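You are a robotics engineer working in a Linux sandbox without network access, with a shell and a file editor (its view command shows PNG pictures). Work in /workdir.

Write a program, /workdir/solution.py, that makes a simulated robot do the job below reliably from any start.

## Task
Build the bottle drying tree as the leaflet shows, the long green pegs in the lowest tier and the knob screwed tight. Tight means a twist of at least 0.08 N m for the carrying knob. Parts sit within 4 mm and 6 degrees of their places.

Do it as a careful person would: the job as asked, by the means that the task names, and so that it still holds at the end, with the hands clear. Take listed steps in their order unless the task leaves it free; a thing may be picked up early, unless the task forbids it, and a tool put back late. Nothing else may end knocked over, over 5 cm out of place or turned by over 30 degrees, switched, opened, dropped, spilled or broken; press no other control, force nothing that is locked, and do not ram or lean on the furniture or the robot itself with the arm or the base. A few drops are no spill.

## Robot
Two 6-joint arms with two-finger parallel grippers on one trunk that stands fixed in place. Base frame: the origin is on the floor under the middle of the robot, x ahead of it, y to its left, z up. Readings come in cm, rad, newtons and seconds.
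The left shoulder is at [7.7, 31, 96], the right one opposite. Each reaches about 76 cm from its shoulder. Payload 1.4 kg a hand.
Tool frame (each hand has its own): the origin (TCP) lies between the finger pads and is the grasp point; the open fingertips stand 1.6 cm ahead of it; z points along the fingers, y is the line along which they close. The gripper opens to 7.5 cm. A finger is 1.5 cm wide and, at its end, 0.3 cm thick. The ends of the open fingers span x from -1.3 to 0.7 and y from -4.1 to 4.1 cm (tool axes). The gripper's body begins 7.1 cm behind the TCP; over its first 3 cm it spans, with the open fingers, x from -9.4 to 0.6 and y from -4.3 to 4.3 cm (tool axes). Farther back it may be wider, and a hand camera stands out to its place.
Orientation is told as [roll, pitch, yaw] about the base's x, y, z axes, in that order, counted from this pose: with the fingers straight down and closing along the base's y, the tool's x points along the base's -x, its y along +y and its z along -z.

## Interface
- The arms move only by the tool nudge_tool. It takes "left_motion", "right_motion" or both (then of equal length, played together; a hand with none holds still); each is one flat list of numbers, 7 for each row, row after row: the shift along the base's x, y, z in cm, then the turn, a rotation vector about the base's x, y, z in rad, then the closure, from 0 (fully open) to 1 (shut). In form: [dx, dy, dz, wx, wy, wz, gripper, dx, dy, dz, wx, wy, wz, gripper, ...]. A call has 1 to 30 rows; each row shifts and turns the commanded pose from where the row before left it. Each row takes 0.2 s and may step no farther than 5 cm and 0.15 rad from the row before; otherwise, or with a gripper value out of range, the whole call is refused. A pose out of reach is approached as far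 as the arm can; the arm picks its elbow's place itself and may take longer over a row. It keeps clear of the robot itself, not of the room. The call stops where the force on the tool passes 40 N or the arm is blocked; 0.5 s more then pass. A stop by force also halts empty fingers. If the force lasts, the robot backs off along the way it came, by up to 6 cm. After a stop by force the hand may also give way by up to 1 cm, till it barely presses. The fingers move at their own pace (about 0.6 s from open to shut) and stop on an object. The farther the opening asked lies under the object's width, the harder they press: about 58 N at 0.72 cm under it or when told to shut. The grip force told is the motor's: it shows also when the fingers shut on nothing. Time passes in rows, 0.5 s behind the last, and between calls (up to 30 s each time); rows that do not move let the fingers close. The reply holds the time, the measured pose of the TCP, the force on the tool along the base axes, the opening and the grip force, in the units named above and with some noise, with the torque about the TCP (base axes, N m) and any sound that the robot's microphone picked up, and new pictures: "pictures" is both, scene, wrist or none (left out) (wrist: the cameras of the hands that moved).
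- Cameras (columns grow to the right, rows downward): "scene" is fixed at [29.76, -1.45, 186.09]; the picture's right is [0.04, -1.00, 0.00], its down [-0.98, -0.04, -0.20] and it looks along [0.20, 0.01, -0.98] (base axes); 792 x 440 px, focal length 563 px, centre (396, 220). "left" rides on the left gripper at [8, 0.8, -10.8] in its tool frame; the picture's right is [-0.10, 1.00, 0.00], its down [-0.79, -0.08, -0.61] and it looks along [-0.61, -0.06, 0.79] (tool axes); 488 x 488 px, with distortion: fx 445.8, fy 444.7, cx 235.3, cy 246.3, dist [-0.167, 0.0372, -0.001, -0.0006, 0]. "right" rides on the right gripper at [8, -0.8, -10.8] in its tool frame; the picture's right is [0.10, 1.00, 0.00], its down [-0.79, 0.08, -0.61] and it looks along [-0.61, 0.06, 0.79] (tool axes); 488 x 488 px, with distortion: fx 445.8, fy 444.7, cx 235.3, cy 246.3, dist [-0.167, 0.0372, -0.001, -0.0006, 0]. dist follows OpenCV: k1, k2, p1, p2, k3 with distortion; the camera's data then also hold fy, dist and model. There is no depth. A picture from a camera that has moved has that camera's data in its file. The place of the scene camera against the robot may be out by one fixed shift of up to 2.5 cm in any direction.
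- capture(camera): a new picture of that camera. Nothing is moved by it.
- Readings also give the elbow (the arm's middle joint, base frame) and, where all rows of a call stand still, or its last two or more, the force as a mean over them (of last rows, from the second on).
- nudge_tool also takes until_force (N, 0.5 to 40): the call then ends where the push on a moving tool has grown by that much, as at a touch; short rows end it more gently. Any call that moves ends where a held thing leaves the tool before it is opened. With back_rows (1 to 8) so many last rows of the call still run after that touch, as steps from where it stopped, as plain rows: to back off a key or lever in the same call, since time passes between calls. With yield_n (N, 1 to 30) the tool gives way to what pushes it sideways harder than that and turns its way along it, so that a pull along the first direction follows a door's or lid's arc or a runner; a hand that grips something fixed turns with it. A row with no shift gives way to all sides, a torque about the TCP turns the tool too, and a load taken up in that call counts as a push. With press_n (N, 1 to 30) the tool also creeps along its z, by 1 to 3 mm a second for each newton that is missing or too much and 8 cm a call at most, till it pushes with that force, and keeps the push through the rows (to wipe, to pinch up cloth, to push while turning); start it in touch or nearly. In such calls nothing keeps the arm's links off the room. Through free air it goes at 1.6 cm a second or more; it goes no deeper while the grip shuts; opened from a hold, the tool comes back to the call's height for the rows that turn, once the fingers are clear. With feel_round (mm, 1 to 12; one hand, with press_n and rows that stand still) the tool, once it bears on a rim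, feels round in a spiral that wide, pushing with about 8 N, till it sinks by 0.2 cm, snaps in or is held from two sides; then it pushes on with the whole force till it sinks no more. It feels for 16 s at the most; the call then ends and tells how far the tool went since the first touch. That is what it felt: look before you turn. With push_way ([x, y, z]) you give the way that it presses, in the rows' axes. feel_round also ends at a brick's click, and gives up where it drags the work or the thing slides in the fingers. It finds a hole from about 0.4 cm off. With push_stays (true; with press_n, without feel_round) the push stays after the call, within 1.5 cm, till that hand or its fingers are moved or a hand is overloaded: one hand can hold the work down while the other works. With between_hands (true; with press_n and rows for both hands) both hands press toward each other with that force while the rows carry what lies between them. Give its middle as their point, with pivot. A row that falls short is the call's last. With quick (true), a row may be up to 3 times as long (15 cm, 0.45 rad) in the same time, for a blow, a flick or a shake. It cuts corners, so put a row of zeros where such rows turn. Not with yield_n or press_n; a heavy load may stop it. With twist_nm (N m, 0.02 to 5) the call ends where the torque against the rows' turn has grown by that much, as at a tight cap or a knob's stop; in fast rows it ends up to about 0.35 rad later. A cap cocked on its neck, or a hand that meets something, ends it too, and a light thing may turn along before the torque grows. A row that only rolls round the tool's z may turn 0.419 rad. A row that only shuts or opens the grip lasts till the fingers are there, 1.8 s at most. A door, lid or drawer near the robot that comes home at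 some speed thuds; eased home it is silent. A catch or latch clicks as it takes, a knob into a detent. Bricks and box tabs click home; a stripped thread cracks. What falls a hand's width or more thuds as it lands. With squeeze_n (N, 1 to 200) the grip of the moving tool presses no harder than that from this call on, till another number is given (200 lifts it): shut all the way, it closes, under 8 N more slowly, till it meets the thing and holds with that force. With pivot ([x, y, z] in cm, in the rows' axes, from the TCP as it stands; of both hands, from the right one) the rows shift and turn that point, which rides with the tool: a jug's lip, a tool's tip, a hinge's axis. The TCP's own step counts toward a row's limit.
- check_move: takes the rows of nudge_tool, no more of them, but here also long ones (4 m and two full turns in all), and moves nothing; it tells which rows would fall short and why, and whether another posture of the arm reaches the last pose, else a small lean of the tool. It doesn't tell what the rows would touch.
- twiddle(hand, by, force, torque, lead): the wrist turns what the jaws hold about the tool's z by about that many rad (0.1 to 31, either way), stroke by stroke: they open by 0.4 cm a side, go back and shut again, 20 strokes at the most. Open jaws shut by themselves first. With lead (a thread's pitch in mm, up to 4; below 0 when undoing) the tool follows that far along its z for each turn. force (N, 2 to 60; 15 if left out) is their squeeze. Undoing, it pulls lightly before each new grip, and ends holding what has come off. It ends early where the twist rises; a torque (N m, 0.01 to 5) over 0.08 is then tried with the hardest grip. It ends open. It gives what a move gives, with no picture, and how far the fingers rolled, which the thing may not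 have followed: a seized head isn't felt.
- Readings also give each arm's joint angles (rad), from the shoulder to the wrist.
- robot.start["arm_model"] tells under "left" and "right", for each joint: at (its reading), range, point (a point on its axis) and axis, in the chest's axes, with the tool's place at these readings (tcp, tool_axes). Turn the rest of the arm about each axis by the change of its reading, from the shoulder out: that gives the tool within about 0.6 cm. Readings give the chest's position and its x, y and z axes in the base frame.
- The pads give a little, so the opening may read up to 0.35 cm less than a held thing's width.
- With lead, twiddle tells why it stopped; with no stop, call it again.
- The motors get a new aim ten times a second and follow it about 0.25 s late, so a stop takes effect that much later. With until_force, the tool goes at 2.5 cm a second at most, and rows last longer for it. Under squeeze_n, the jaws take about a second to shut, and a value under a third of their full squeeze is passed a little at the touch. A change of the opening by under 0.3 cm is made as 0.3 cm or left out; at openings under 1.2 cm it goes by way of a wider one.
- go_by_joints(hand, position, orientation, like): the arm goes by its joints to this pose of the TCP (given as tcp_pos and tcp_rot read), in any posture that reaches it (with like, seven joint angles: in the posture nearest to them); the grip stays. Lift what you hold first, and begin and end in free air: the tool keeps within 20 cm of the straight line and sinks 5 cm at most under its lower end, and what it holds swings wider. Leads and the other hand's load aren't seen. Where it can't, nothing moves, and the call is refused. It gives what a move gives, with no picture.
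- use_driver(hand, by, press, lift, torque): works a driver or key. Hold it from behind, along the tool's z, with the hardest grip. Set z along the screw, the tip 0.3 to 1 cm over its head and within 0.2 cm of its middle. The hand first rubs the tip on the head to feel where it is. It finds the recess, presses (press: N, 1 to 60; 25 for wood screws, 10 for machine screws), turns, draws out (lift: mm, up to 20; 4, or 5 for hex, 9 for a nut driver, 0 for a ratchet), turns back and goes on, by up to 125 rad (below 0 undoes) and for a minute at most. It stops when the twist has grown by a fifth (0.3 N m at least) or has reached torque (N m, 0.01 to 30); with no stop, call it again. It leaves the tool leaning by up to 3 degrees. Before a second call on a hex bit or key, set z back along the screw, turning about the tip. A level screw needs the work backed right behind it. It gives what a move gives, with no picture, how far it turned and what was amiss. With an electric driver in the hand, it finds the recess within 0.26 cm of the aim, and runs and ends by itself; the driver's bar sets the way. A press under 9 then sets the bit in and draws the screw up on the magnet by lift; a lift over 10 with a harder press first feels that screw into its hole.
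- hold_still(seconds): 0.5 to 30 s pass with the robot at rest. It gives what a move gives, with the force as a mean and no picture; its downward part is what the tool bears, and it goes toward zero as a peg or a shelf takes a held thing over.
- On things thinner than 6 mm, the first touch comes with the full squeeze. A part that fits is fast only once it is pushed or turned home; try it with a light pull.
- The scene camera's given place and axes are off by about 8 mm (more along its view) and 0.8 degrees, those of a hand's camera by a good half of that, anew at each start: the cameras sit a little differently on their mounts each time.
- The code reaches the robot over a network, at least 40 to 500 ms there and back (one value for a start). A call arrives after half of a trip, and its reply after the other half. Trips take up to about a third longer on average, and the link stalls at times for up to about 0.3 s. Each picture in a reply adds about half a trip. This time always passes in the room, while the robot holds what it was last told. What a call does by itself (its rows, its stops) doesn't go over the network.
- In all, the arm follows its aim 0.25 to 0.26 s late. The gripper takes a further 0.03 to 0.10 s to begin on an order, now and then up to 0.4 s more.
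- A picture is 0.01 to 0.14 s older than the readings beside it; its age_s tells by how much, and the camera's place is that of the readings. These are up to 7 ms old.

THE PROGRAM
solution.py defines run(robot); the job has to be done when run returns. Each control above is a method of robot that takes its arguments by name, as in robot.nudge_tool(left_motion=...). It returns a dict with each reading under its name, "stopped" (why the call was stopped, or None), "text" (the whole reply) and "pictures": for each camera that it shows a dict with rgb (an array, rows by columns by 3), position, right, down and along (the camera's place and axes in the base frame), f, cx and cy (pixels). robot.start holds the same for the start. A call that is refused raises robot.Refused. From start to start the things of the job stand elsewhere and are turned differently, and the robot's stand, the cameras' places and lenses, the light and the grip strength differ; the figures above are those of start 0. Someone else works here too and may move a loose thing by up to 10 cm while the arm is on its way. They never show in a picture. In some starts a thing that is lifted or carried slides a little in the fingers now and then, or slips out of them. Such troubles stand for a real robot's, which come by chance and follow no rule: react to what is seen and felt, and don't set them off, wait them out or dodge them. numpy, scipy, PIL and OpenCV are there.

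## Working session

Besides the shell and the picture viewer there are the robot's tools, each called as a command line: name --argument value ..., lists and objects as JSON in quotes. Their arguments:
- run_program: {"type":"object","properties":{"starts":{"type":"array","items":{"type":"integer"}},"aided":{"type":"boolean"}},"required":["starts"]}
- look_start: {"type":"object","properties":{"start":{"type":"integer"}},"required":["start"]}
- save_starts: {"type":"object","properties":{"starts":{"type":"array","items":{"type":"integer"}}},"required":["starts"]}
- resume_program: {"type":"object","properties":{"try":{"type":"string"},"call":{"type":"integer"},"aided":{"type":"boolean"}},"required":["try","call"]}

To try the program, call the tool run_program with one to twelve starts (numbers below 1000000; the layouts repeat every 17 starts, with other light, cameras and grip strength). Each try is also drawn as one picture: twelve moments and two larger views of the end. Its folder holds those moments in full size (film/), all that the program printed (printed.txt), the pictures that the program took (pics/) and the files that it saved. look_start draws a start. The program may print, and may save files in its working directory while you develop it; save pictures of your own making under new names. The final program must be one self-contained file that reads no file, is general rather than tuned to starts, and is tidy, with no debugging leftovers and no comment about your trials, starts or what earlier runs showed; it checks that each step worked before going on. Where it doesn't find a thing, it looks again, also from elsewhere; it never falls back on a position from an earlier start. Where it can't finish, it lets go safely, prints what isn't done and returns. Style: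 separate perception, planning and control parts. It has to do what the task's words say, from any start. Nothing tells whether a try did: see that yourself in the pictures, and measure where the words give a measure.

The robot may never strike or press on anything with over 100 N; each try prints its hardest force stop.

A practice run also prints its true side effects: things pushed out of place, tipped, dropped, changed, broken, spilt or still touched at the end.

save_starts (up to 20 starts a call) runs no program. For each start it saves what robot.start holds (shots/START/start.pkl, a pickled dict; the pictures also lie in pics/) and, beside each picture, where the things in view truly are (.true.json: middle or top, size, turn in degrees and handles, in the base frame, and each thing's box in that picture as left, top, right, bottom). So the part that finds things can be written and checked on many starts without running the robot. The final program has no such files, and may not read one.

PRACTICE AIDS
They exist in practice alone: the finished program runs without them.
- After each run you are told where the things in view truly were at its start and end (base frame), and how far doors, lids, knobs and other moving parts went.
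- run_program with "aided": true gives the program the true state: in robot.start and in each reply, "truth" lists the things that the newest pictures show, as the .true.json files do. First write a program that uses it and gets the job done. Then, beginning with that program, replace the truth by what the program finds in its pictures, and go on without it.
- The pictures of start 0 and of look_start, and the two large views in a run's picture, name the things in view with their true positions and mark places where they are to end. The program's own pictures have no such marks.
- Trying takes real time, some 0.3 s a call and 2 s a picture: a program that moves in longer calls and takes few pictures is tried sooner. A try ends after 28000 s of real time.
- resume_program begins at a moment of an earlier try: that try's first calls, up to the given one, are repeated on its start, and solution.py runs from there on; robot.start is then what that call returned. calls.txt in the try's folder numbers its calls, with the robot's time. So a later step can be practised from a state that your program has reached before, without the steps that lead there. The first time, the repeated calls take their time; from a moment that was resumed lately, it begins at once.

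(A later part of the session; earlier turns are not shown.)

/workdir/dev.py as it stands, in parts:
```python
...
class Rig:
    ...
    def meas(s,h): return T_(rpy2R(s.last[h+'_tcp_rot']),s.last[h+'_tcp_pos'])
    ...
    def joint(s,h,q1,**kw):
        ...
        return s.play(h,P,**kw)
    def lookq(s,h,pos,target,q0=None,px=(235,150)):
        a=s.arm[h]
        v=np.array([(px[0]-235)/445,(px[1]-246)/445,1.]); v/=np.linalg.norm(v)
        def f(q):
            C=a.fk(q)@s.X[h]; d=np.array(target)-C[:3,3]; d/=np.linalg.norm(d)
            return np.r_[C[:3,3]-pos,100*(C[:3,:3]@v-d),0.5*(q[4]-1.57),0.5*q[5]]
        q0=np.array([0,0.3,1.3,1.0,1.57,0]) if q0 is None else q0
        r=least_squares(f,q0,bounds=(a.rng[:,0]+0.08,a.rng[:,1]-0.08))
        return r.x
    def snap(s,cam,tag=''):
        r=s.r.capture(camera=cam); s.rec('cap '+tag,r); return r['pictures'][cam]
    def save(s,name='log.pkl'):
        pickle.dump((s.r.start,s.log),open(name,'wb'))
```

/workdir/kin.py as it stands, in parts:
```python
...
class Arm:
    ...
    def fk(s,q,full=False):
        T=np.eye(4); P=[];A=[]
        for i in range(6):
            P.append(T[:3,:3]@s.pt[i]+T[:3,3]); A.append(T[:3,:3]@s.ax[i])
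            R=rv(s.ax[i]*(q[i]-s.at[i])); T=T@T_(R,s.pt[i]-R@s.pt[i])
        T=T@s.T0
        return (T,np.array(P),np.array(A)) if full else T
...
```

```bash
cd /workdir; python3 - <<'EOF'
s=open('dev.py').read()
s=s.replace("def lookq(s,h,pos,target,q0=None,px=(235,150)):","def lookq(s,h,pos,target,q0=None,px=(235,150),zmin=92):")
s=s.replace("0.5*(q[4]-1.57),0.5*q[5]]","0.5*(q[4]-1.57),0.5*q[5],10*max(0,zmin-a.fk(q)[2,3])]")
s=s.replace("r=least_squares(f,q0,bounds=(a.rng[:,0]+0.08,a.rng[:,1]-0.08))","lo=a.rng[:,0]+0.08; lo[2]=0.45\n        r=least_squares(f,q0,bounds=(lo,a.rng[:,1]-0.08))")
open('dev.py','w').write(s)
EOF
cat > solution.py <<'EOF'
import sys,os
sys.path.insert(0,'/workdir')
from dev import *
V=[('left',(48,12,100),(80,2,88),92),('left',(55,8,96),(80,2,86),92),
 ('left',(38,14,102),(44,0.5,78),92),('left',(28,12,98),(44,0.5,78),90),('left',(44,20,103),(44,0.5,78),92),
 ('left',(46,30,103),(56.7,24.9,79),92),('left',(30,29,104),(42,27,80),94),('left',(48,47,98),(61.4,47.1,79),88),('left',(42,52,88),(61.4,47.1,79),82),('left',(36,52,84),(61.4,47.1,79),82),('left',(30,50,108),(45,50,74),95),
 ('right',(47,-38,100),(59.9,-31.9,79),92),('right',(42,-42,89),(59.9,-31.9,79),85),('right',(25,-40,100),(35,-28,76),92),('right',(30,-24,104),(42,-23,80),94),('right',(32,-12,103),(44,0.5,78),93)]
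def run(robot):
    print(os.getcwd(), sys.version)
    g=Rig(robot)
    for i,(h,pos,t,zm) in enumerate(V):
        q=g.lookq(h,pos,t,zmin=zm)
        r=g.joint(h,q)
        if i<2: print(r['text'])
        print(i,h,q,g.q(h)-q,g.cmd[h][:3,3],g.meas(h)[:3,3]-g.cmd[h][:3,3],r[h+'_force'],r['time_s'])
        g.snap(h,str(i))
        if i in (2,8,12): g.snap('scene')
    g.save()
EOF
python3 - <<'EOF'
from solution import *
class F: pass
r=F(); r.start=pickle.load(open('shots/4/start.pkl','rb'))
g=Rig(r)
for h,pos,t,zm in V:
    q=g.lookq(h,pos,t,zmin=zm); T=g.arm[h].fk(q); print(h,q,T[:3,3],(T@g.X[h])[:3,3],T[:3,2])
EOF
```

```text
left [0.41  0.762 0.927 0.676 1.682 0.098] [60.62   7.775 97.999] [ 48.001  12.002 100.   ] [ 0.683 -0.176 -0.709]
left [0.258 1.176 0.45  0.672 1.321 0.72 ] [68.041  6.465 93.168] [54.97   8.002 95.98 ] [ 0.637 -0.424 -0.644]
left [ 0.517  0.895  0.78   1.456  1.359 -0.195] [42.512  6.159 92.036] [ 37.996  13.998 101.999] [-0.095 -0.188 -0.978]
left [0.699 0.365 1.69  0.756 1.642 0.07 ] [36.827  5.242 90.415] [28.001 12.001 98.   ] [ 0.293 -0.154 -0.944]
left [ 0.468  0.784  0.871  1.456  1.336 -0.845] [44.416  9.843 94.172] [ 43.984  19.996 102.995] [-0.079 -0.221 -0.972]
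left [ 0.192  0.978  0.624  1.456  1.721 -0.517] [52.755 25.612 92.219] [ 45.987  30.    102.992] [ 0.11   0.131 -0.985]
left [0.066 0.344 1.576 1.203 1.561 0.013] [37.964 27.664 93.993] [ 29.812  29.032 104.614] [ 0.018 -0.011 -1.   ]
left [-0.194  1.153  0.45   1.272  1.754 -0.598] [57.403 45.646 88.475] [47.984 46.996 97.993] [ 0.219  0.229 -0.948]
left [-0.493  0.756  1.396  0.461  1.078 -0.42 ] [54.772 49.029 84.958] [42.001 51.99  88.002] [ 0.615 -0.207 -0.761]
left [-0.553  0.472  2.082 -0.233  1.047 -0.511] [49.131 49.034 84.028] [36.002 51.988 84.001] [ 0.802 -0.093 -0.591]
left [-0.49   0.582  1.118  1.456  1.608 -0.449] [37.71  49.782 96.967] [ 29.995  49.992 107.992] [-0.029  0.026 -0.999]
right [-0.038  1.042  0.487  1.456  1.561 -0.507] [ 54.847 -33.87   91.981] [ 46.45  -38.249 101.487] [ 0.157  0.003 -0.988]
right [-0.256  0.612  1.6    0.448  1.075 -0.441] [ 53.488 -35.948  85.605] [ 41.999 -41.989  89.003] [ 0.515  0.357 -0.779]
right [-0.074 -0.     2.052  1.033  1.469 -0.819] [ 30.667 -33.342  91.98 ] [ 24.66  -40.386 101.694] [ 0.064  0.097 -0.993]
right [0.192 0.373 1.536 1.218 1.587 0.179] [ 38.019 -23.26   93.993] [ 29.819 -24.019 104.588] [ 0.017 -0.013 -1.   ]
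right [ 0.636  0.585  1.221  1.18   1.529 -0.034] [38.778 -5.102 93.698] [ 32.    -11.999 103.   ] [ 0.099  0.125 -0.987]
```

run_program --starts '[4]' --aided true

```text
start 4: the program ran to its end; ended at 39 s after 35 calls; force stops 0; side effects: none; picture: runs/003_start4/film.png
truly, at the start (base frame, cm): drip dish middle [44.1, 0.5, 76.7], turned -174.0 degrees; tree tier middle [56.7, 24.9, 78.7], turned 0.0 degrees; long bottle peg middle [46.2, -27.8, 81.3], turned -89.0 degrees; long bottle peg middle [46.1, -23.2, 81.3], turned -89.0 degrees; long bottle peg middle [43.3, 31.6, 81.3], turned -73.0 degrees; long bottle peg middle [44.6, 27.3, 81.3], turned -73.0 degrees; tree tier middle [61.4, 47.1, 78.7], turned 108.0 degrees; short bottle peg middle [41.4, -27.9, 79.5], turned -89.0 degrees; short bottle peg middle [41.3, -23.3, 79.5], turned -89.0 degrees; short bottle peg middle [41.2, -18.7, 79.5], turned -89.0 degrees; short bottle peg middle [46.0, -18.6, 79.5], turned -89.0 degrees; top tier middle [59.9, -31.9, 78.4], turned -172.0 degrees; short bottle peg middle [41.4, 21.4, 79.5], turned -73.0 degrees; short bottle peg middle [40.0, 25.8, 79.5], turned -73.0 degrees; short bottle peg middle [38.7, 30.2, 79.5], turned -73.0 degrees; short bottle peg middle [46.0, 22.9, 79.5], turned -73.0 degrees
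truly, at the end (base frame, cm): drip dish middle [44.1, 0.5, 76.7], turned -174.0 degrees; tree tier middle [56.7, 24.9, 78.7], turned 0.0 degrees; long bottle peg middle [46.2, -27.8, 81.3], turned -89.0 degrees; long bottle peg middle [46.1, -23.2, 81.3], turned -89.0 degrees; long bottle peg middle [43.3, 31.6, 81.3], turned -73.0 degrees; long bottle peg middle [44.6, 27.3, 81.3], turned -73.0 degrees; tree tier middle [61.4, 47.1, 78.7], turned 108.0 degrees; short bottle peg middle [41.4, -27.9, 79.5], turned -89.0 degrees; short bottle peg middle [41.3, -23.3, 79.5], turned -89.0 degrees; short bottle peg middle [41.2, -18.7, 79.5], turned -89.0 degrees; short bottle peg middle [46.0, -18.6, 79.5], turned -89.0 degrees; top tier middle [57.0, -23.7, 78.4], turned -172.0 degrees; short bottle peg middle [41.4, 21.4, 79.5], turned -73.0 degrees; short bottle peg middle [40.0, 25.8, 79.5], turned -73.0 degrees; short bottle peg middle [38.7, 30.2, 79.5], turned -73.0 degrees; short bottle peg middle [46.0, 22.9, 79.5], turned -73.0 degrees
0.0, 0.0001], [0.0, 1.0, 0.0], [-0.0001, 0.0, 1.0]]
1 left [0.258 1.176 0.45  0.672 1.321 0.72 ] [ 0.004 -0.003 -0.01   0.021  0.014 -0.006] [68.041  6.465 93.168] [-0.211  0.005  0.232] [-4.2, 1.0, -0.3] 7.0
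2 left [ 0.517  0.895  0.78   1.456  1.359 -0.195] [-0.002  0.013  0.009 -0.02  -0.008  0.008] [42.512  6.159 92.036] [ 0.218 -0.139 -0.706] [4.2, -1.8, 0.2] 10.1
3 left [0.699 0.365 1.69  0.756 1.642 0.07 ] [-0.006  0.019 -0.013  0.014 -0.014 -0.007] [36.827  5.242 90.415] [-0.017  0.028 -0.335] [3.7, -3.1, 0.5] 11.7
4 left [ 0.468  0.784  0.871  1.456  1.336 -0.845] [ 0.005 -0.018  0.017 -0.014  0.017  0.012] [44.416  9.843 94.172] [-0.006 -0.003  0.328] [-4.4, 3.0, -2.2] 13.9
5 left [ 0.192  0.978  0.624  1.456  1.721 -0.517] [ 0.002 -0.011  0.003  0.001 -0.011 -0.01 ] [52.755 25.612 92.219] [-0.085 -0.192  0.411] [-7.6, 1.4, -1.3] 15.9
6 left [0.066 0.344 1.576 1.203 1.561 0.013] [ 0.004  0.017 -0.009  0.01   0.01  -0.008] [37.964 27.664 93.993] [-0.034  0.066 -0.313] [4.7, 0.4, 1.7] 17.9
7 left [-0.194  1.153  0.45   1.272  1.754 -0.598] [ 0.002 -0.029  0.014 -0.001 -0.012  0.008] [57.403 45.646 88.475] [ 0.047 -0.326  1.075] [-4.7, -1.6, 0.1] 20.8
8 left [-0.493  0.756  1.396  0.461  1.078 -0.42 ] [ 0.008  0.015 -0.007  0.012  0.011 -0.008] [54.772 49.029 84.958] [-0.092 -0.259 -0.668] [5.3, 3.8, -0.3] 23.0
9 left [-0.553  0.472  2.082 -0.233  1.047 -0.511] [ 0.001  0.018 -0.016  0.02   0.007  0.003] [49.131 49.034 84.028] [-0.001  0.006 -0.578] [2.8, 1.9, -0.9] 24.6
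10 left [-0.49   0.582  1.118  1.456  1.608 -0.449] [-0.006 -0.013  0.013 -0.016 -0.015 -0.007] [37.71  49.782 96.967] [0.06  0.038 0.093] [-1.0, 0.1, 0.4] 27.4
11 right [-0.038  1.042  0.487  1.456  1.561 -0.507] [ 0.    -0.03   0.021 -0.201  0.005  0.004] [ 54.847 -33.87   91.981] [ 4.593 -0.21   1.439] [-1.2, 0.3, -1.8] 30.5
12 right [-0.256  0.612  1.6    0.448  1.075 -0.441] [ 0.005  0.027 -0.013  0.018  0.005 -0.011] [ 53.488 -35.948  85.605] [-0.218  0.098 -1.035] [5.0, -1.9, 0.2] 32.2
13 right [-0.074 -0.     2.052  1.033  1.469 -0.819] [-0.01   0.014 -0.012 -0.003 -0.015  0.006] [ 30.667 -33.342  91.98 ] [ 0.403  0.002 -0.07 ] [2.7, -1.5, 0.9] 34.7
14 right [0.192 0.373 1.536 1.218 1.587 0.179] [-0.005 -0.012  0.012 -0.01  -0.009 -0.01 ] [ 38.019 -23.26   93.993] [-0.009 -0.07   0.087] [-4.7, -0.9, -1.5] 36.7
15 right [ 0.636  0.585  1.221  1.18   1.529 -0.034] [-0.004 -0.013  0.011 -0.     0.003  0.006] [38.778 -5.102 93.698] [-0.058 -0.288  0.252] [-1.1, -0.2, -1.3] 38.7
```

```bash
cd /workdir; ls runs/003_start4 runs/003_start4/pics runs/003_start4/film | head -100; head -50 runs/003_start4/printed.txt; head runs/003_start4/calls.txt; ls
```

```text
runs/003_start4:
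calls.txt
film
film.png
log.pkl
pics
printed.txt
solution.py

runs/003_start4/film:
00_0s.png
01_5s.png
02_10s.png
03_10s.png
04_16s.png
05_21s.png
06_21s.png
07_23s.png
08_30s.png
09_32s.png
10_39s.png
11_39s.png

runs/003_start4/pics:
000_left.json
000_left.png
000_right.json
000_right.png
000_scene.json
000_scene.png
003_left.json
003_left.png
005_left.json
005_left.png
007_left.json
007_left.png
009_scene.json
009_scene.png
011_left.json
011_left.png
013_left.json
013_left.png
016_left.json
016_left.png
018_left.json
018_left.png
020_left.json
020_left.png
023_left.json
023_left.png
024_scene.json
024_scene.png
026_left.json
026_left.png
028_left.json
028_left.png
031_right.json
031_right.png
033_right.json
033_right.png
034_scene.json
034_scene.png
036_right.json
036_right.png
038_right.json
038_right.png
041_right.json
041_right.png
/workdir/runs/003_start4 3.13.15 (main, Aug  5 2026, 12:25:43) [GCC 15.3.0]
time_s: 5.1
left_tcp_pos: [60.02, 8.0, 98.17]
left_tcp_rot: [0.014, -0.773, -0.281]
left_force: [-4.3, 0.9, -2.4]
left_ft_torque: [0.03, 0.03, -0.05]
left_grip_width: 7.5
left_grip_force: 0.1
left_joint angles: [0.408, 0.738, 0.0, 0.956, 0.679, 1.674, 0.093]
left_elbow: [24.1, 22.1, 115.49]
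right_tcp_pos: [32.26, -9.33, 96.19]
right_tcp_rot: [0.017, -0.021, 0.003]
right_force: [0.2, -0.5, -0.7]
right_ft_torque: [0.01, 0.0, 0.0]
right_grip_width: 7.5
right_grip_force: 0.1
right_joint angles: [0.592, 0.353, 0.0, 1.477, 1.285, 1.567, 0.586]
right_elbow: [15.21, -23.8, 120.81]
left joints allow a turn about the tool's z of: [2.094, -1.92]
chest position: [-0.01, 0.01, 95.99]
chest axes: [[1.0, 0.0, 0.0], [0.0, 1.0, 0.0], [0.0, 0.0, 1.0]]
0 left [0.41  0.762 0.927 0.676 1.682 0.098] [-0.002 -0.024  0.029  0.003 -0.008 -0.005] [60.62   7.775 97.999] [-0.6    0.225  0.171] [-4.3, 0.9, -2.4] 5.1
time_s: 7.0
left_tcp_pos: [67.83, 6.47, 93.4]
left_tcp_rot: [-0.749, -0.477, 0.538]
left_force: [-4.2, 1.0, -0.3]
left_ft_torque: [0.05, 0.04, 0.0]
left_grip_width: 7.5
left_grip_force: 0.0
left_joint angles: [0.262, 1.173, 0.0, 0.44, 0.693, 1.335, 0.714]
left_elbow: [31.41, 23.21, 106.19]
right_tcp_pos: [32.26, -9.33, 96.19]
right_tcp_rot: [0.017, -0.021, 0.005]
right_force: [-0.4, 0.2, 0.2]
right_ft_torque: [0.03, -0.02, 0.02]
right_grip_width: 7.5
right_grip_force: 0.1
right_joint angles: [0.592, 0.353, 0.0, 1.477, 1.285, 1.567, 0.586]
right_elbow: [15.21, -23.8, 120.81]
left joints allow a turn about the tool's z of: [0.175, -1.222]
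chest position: [-0.02, 0.01, 95.99]
chest axes: [[1.0, 0.0, 0.0001], [0.0, 1.0, 0.0], [-0.0001, 0.0, 1.0]]
1 left [0.258 1.176 0.45  0.672 1.321 0.72 ] [ 0.004 -0.003 -0.01   0.021  0.014 -0.006] [68.041  6.465 93.168] [-0.211  0.005  0.232] [-4.2, 1.0, -0.3] 7.0
2 left [ 0.517  0.895  0.78   1.456  1.359 -0.195] [-0.002  0.013  0.009 -0.02  -0.008  0.008] [42.512  6.159 92.036] [ 0.218 -0.139 -0.706] [4.2, -1.8, 0.2] 10.1
3 left [0.699 0.365 1.69  0.756 1.642 0.07 ] [-0.006  0.019 -0.013  0.014 -0.014 -0.007] [36.827  5.242 90.415] [-0.017  0.028 -0.335] [3.7, -3.1, 0.5] 11.7
4 left [ 0.468  0.784  0.871  1.456  1.336 -0.845] [ 0.005 -0.018  0.017 -0.014  0.017  0.012] [44.416  9.843 94.172] [-0.006 -0.003  0.328] [-4.4, 3.0, -2.2] 13.9
5 left [ 0.192  0.978  0.624  1.456  1.721 -0.517] [ 0.002 -0.011  0.003  0.001 -0.011 -0.01 ] [52.755 25.612 92.219] [-0.085 -0.192  0.411] [-7.6, 1.4, -1.3] 15.9
6 left [0.066 0.344 1.576 1.203 1.561 0.013] [ 0.004  0.017 -0.009  0.01   0.01  -0.008] [37.964 27.664 93.993] [-0.034  0.066 -0.313] [4.7, 0.4, 1.7] 17.9
7 left [-0.194  1.153  0.45   1.272  1.754 -0.598] [ 0.002 -0.029  0.014 -0.001 -0.012  0.008] [57.403 45.646 88.475] [ 0.047 -0.326  1.075] [-4.7, -1.6, 0.1] 20.8
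8 left [-0.493  0.756  1.396  0.461  1.078 -0.42 ] [ 0.008  0.015 -0.007  0.012  0.011 -0.008] [54.772 49.029 84.958] [-0.092 -0.259 -0.668] [5.3, 3.8, -0.3] 23.0
1 5.1 s nudge_tool
2 5.2 s capture
3 7.0 s nudge_tool
4 7.1 s capture
5 10.1 s nudge_tool
6 10.1 s capture
7 10.3 s capture
8 11.7 s nudge_tool
9 11.8 s capture
10 13.9 s nudge_tool
__pycache__
dev.py
kin.py
pics
runs
shots
solution.py
start0
t0.py
v
```

View /workdir/runs/003_start4/film.png

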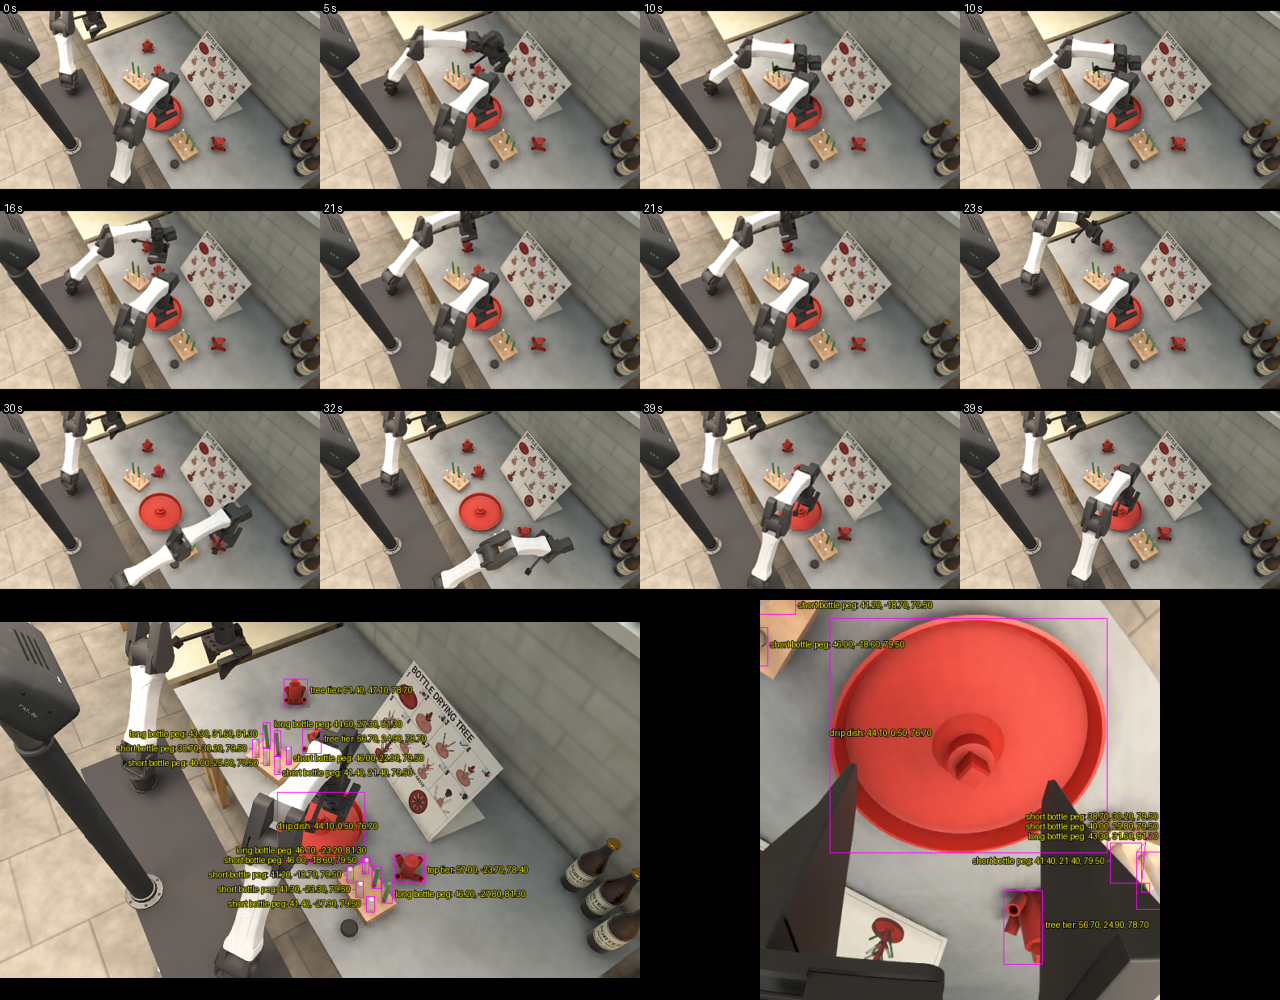

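```bash
cd /workdir; cat > mont.py <<'EOF'
import cv2,sys,numpy as np
def mont(ims,cols,out,labels=None):
    h=max(i.shape[0] for i in ims); w=max(i.shape[1] for i in ims)
    rows=(len(ims)+cols-1)//cols
    M=np.zeros((rows*h,cols*w,3),np.uint8)
    for k,i in enumerate(ims):
        y,x=k//cols*h,k%cols*w
        M[y:y+i.shape[0],x:x+i.shape[1]]=i
        if labels: cv2.putText(M,str(labels[k]),(x+4,y+16),0,0.5,(0,255,255),1)
    cv2.imwrite(out,M)
if __name__=='__main__':
    fs=sys.argv[3:]
    ims=[cv2.imread(f) for f in fs]
    ims=[i[::-1,::-1].copy() if 'scene' not in f and 'film' not in f else i for i,f in zip(ims,fs)]
    mont(ims,int(sys.argv[2]),sys.argv[1],[f.split('/')[-1] for f in fs])
EOF
cd runs/003_start4/pics; python3 ../../../mont.py /workdir/v/a.png 4 00[3-7]_left.png 0[12]?_left.png 03?_right.png 041_right.png
```

```text
(no output)
```

View /workdir/v/a.png

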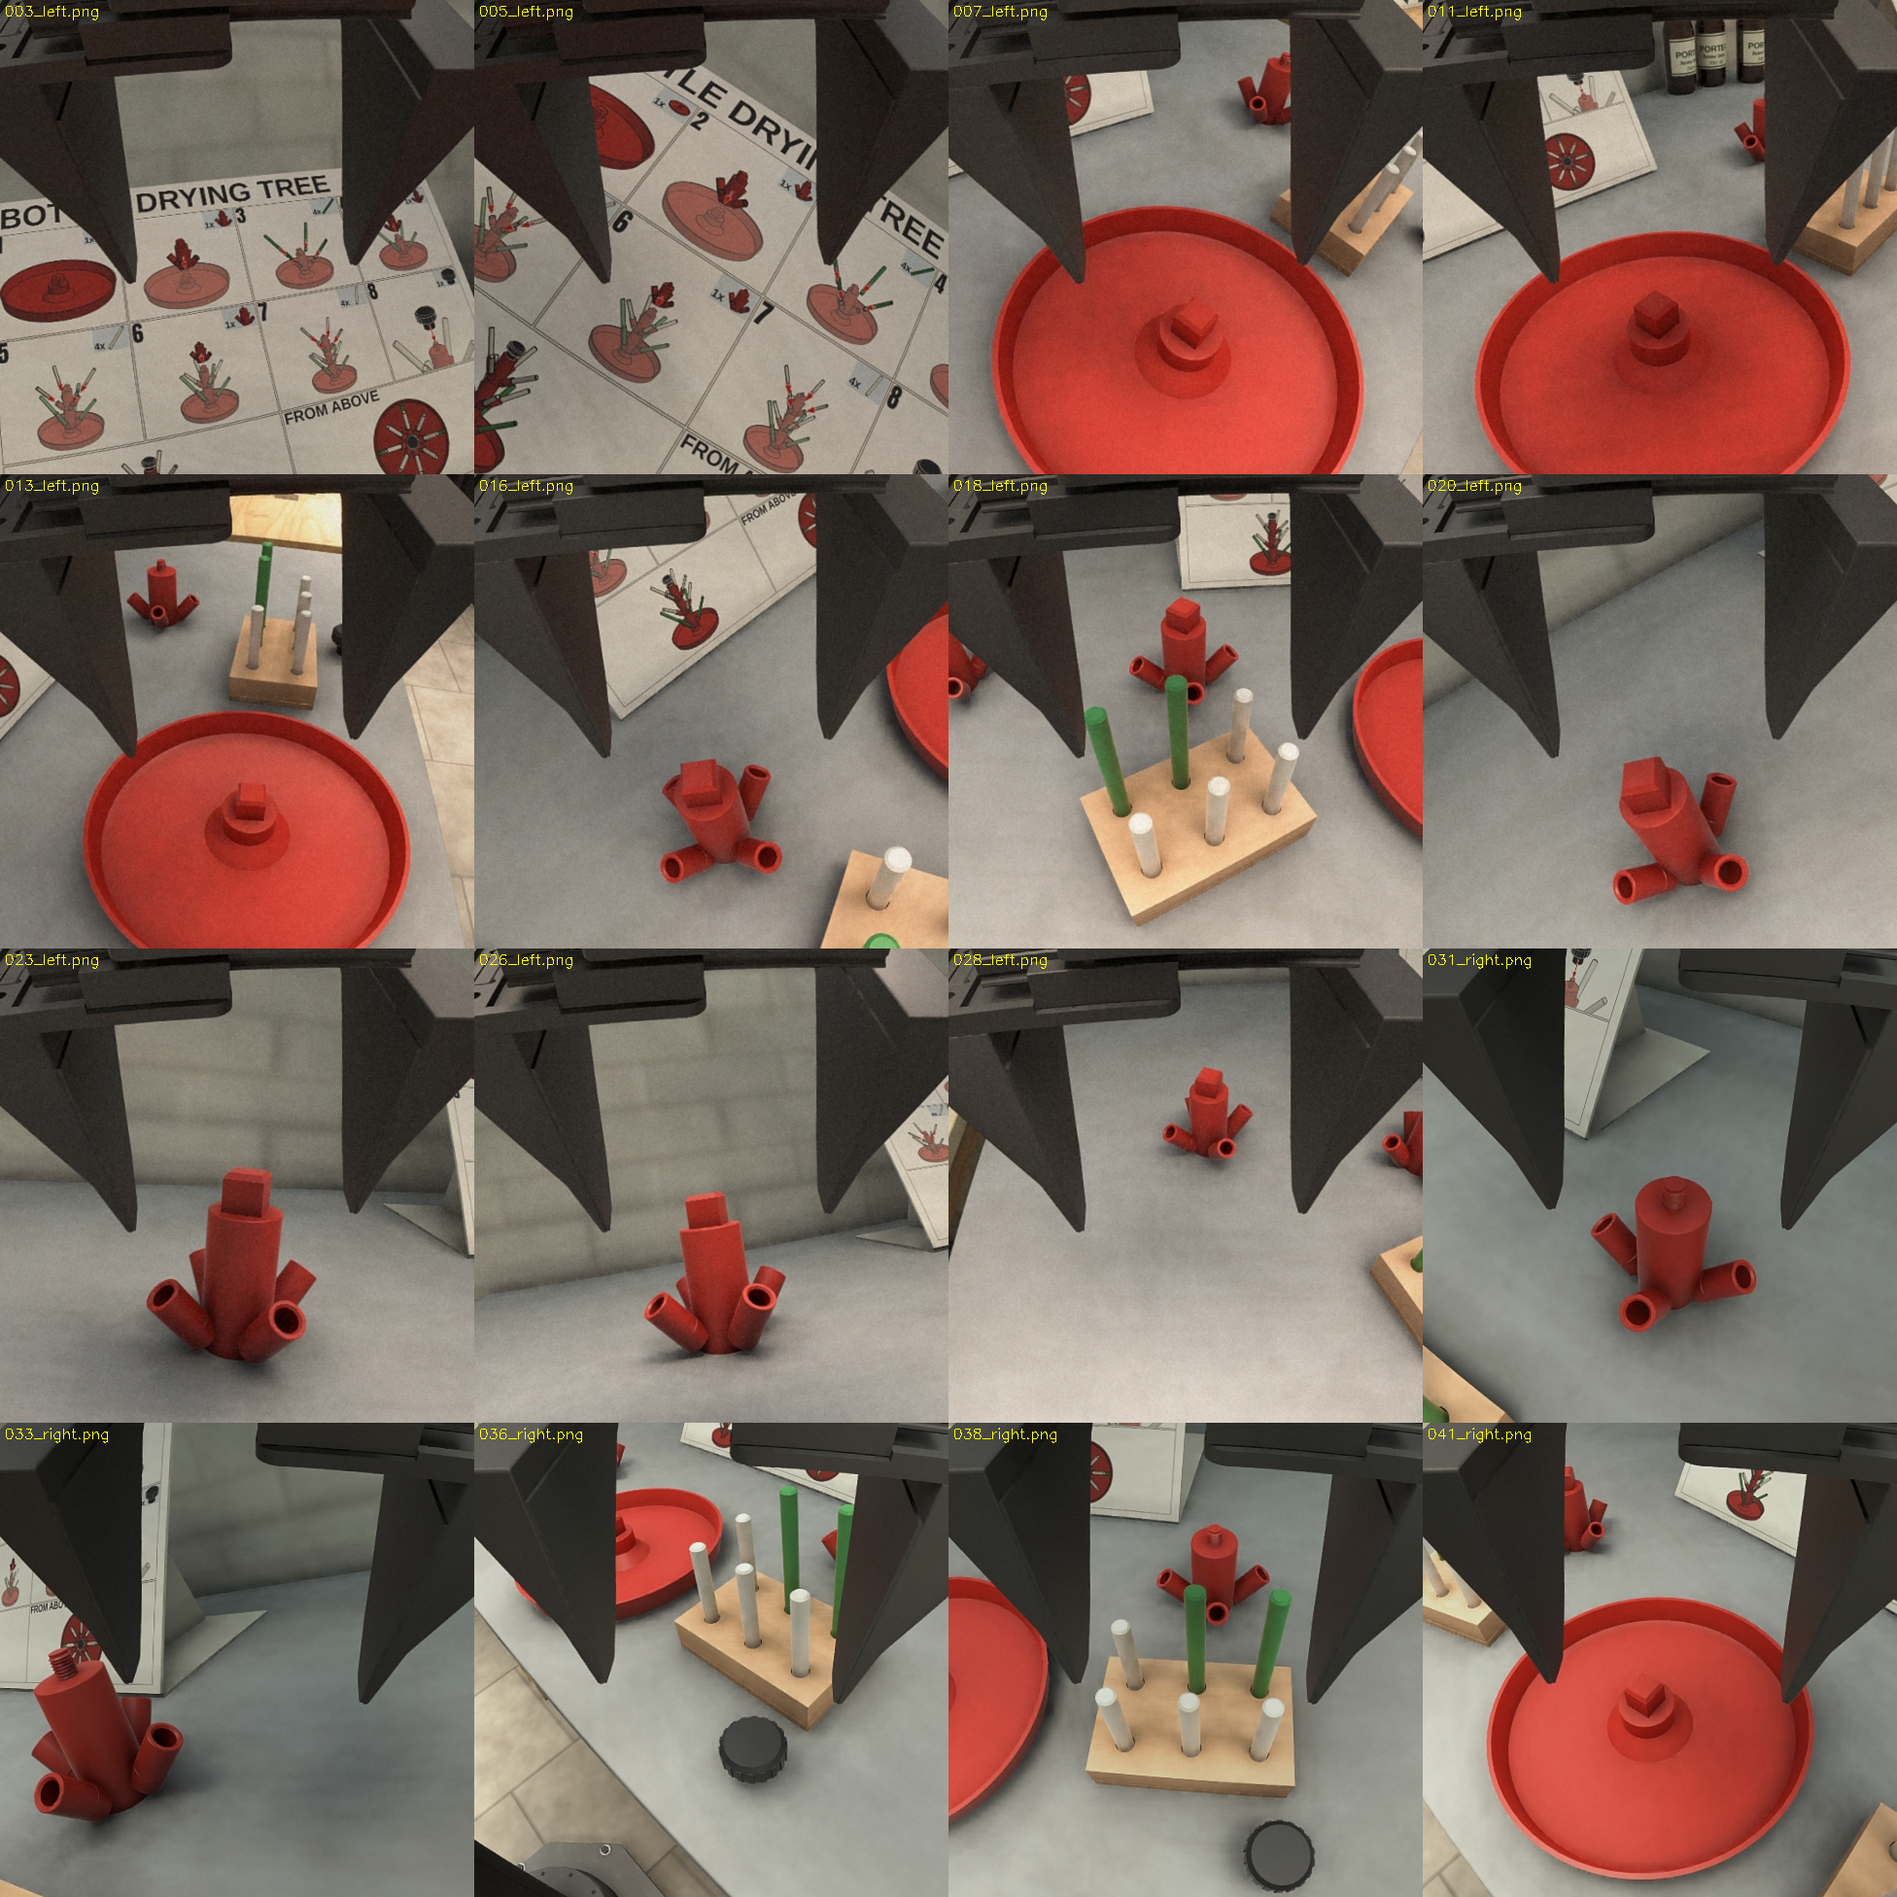

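```bash
cd /workdir; python3 - <<'EOF'
import cv2,numpy as np
from mont import mont
d='runs/003_start4/pics/'
def crop(f,x,y,w,k):
    im=cv2.imread(d+f)[::-1,::-1]
    return cv2.resize(im[y:y+w,x:x+w],None,fx=k,fy=k,interpolation=cv2.INTER_CUBIC)
ims=[crop('023_left.png',135,215,220,3),crop('033_right.png',10,220,220,3),crop('011_left.png',180,285,132,5),crop('018_left.png',150,300,165,4)]
ims=[(255*(i/255.)**0.7).astype(np.uint8) for i in ims]
mont(ims,2,'v/a.png')
EOF
```

```text
(no output)
```

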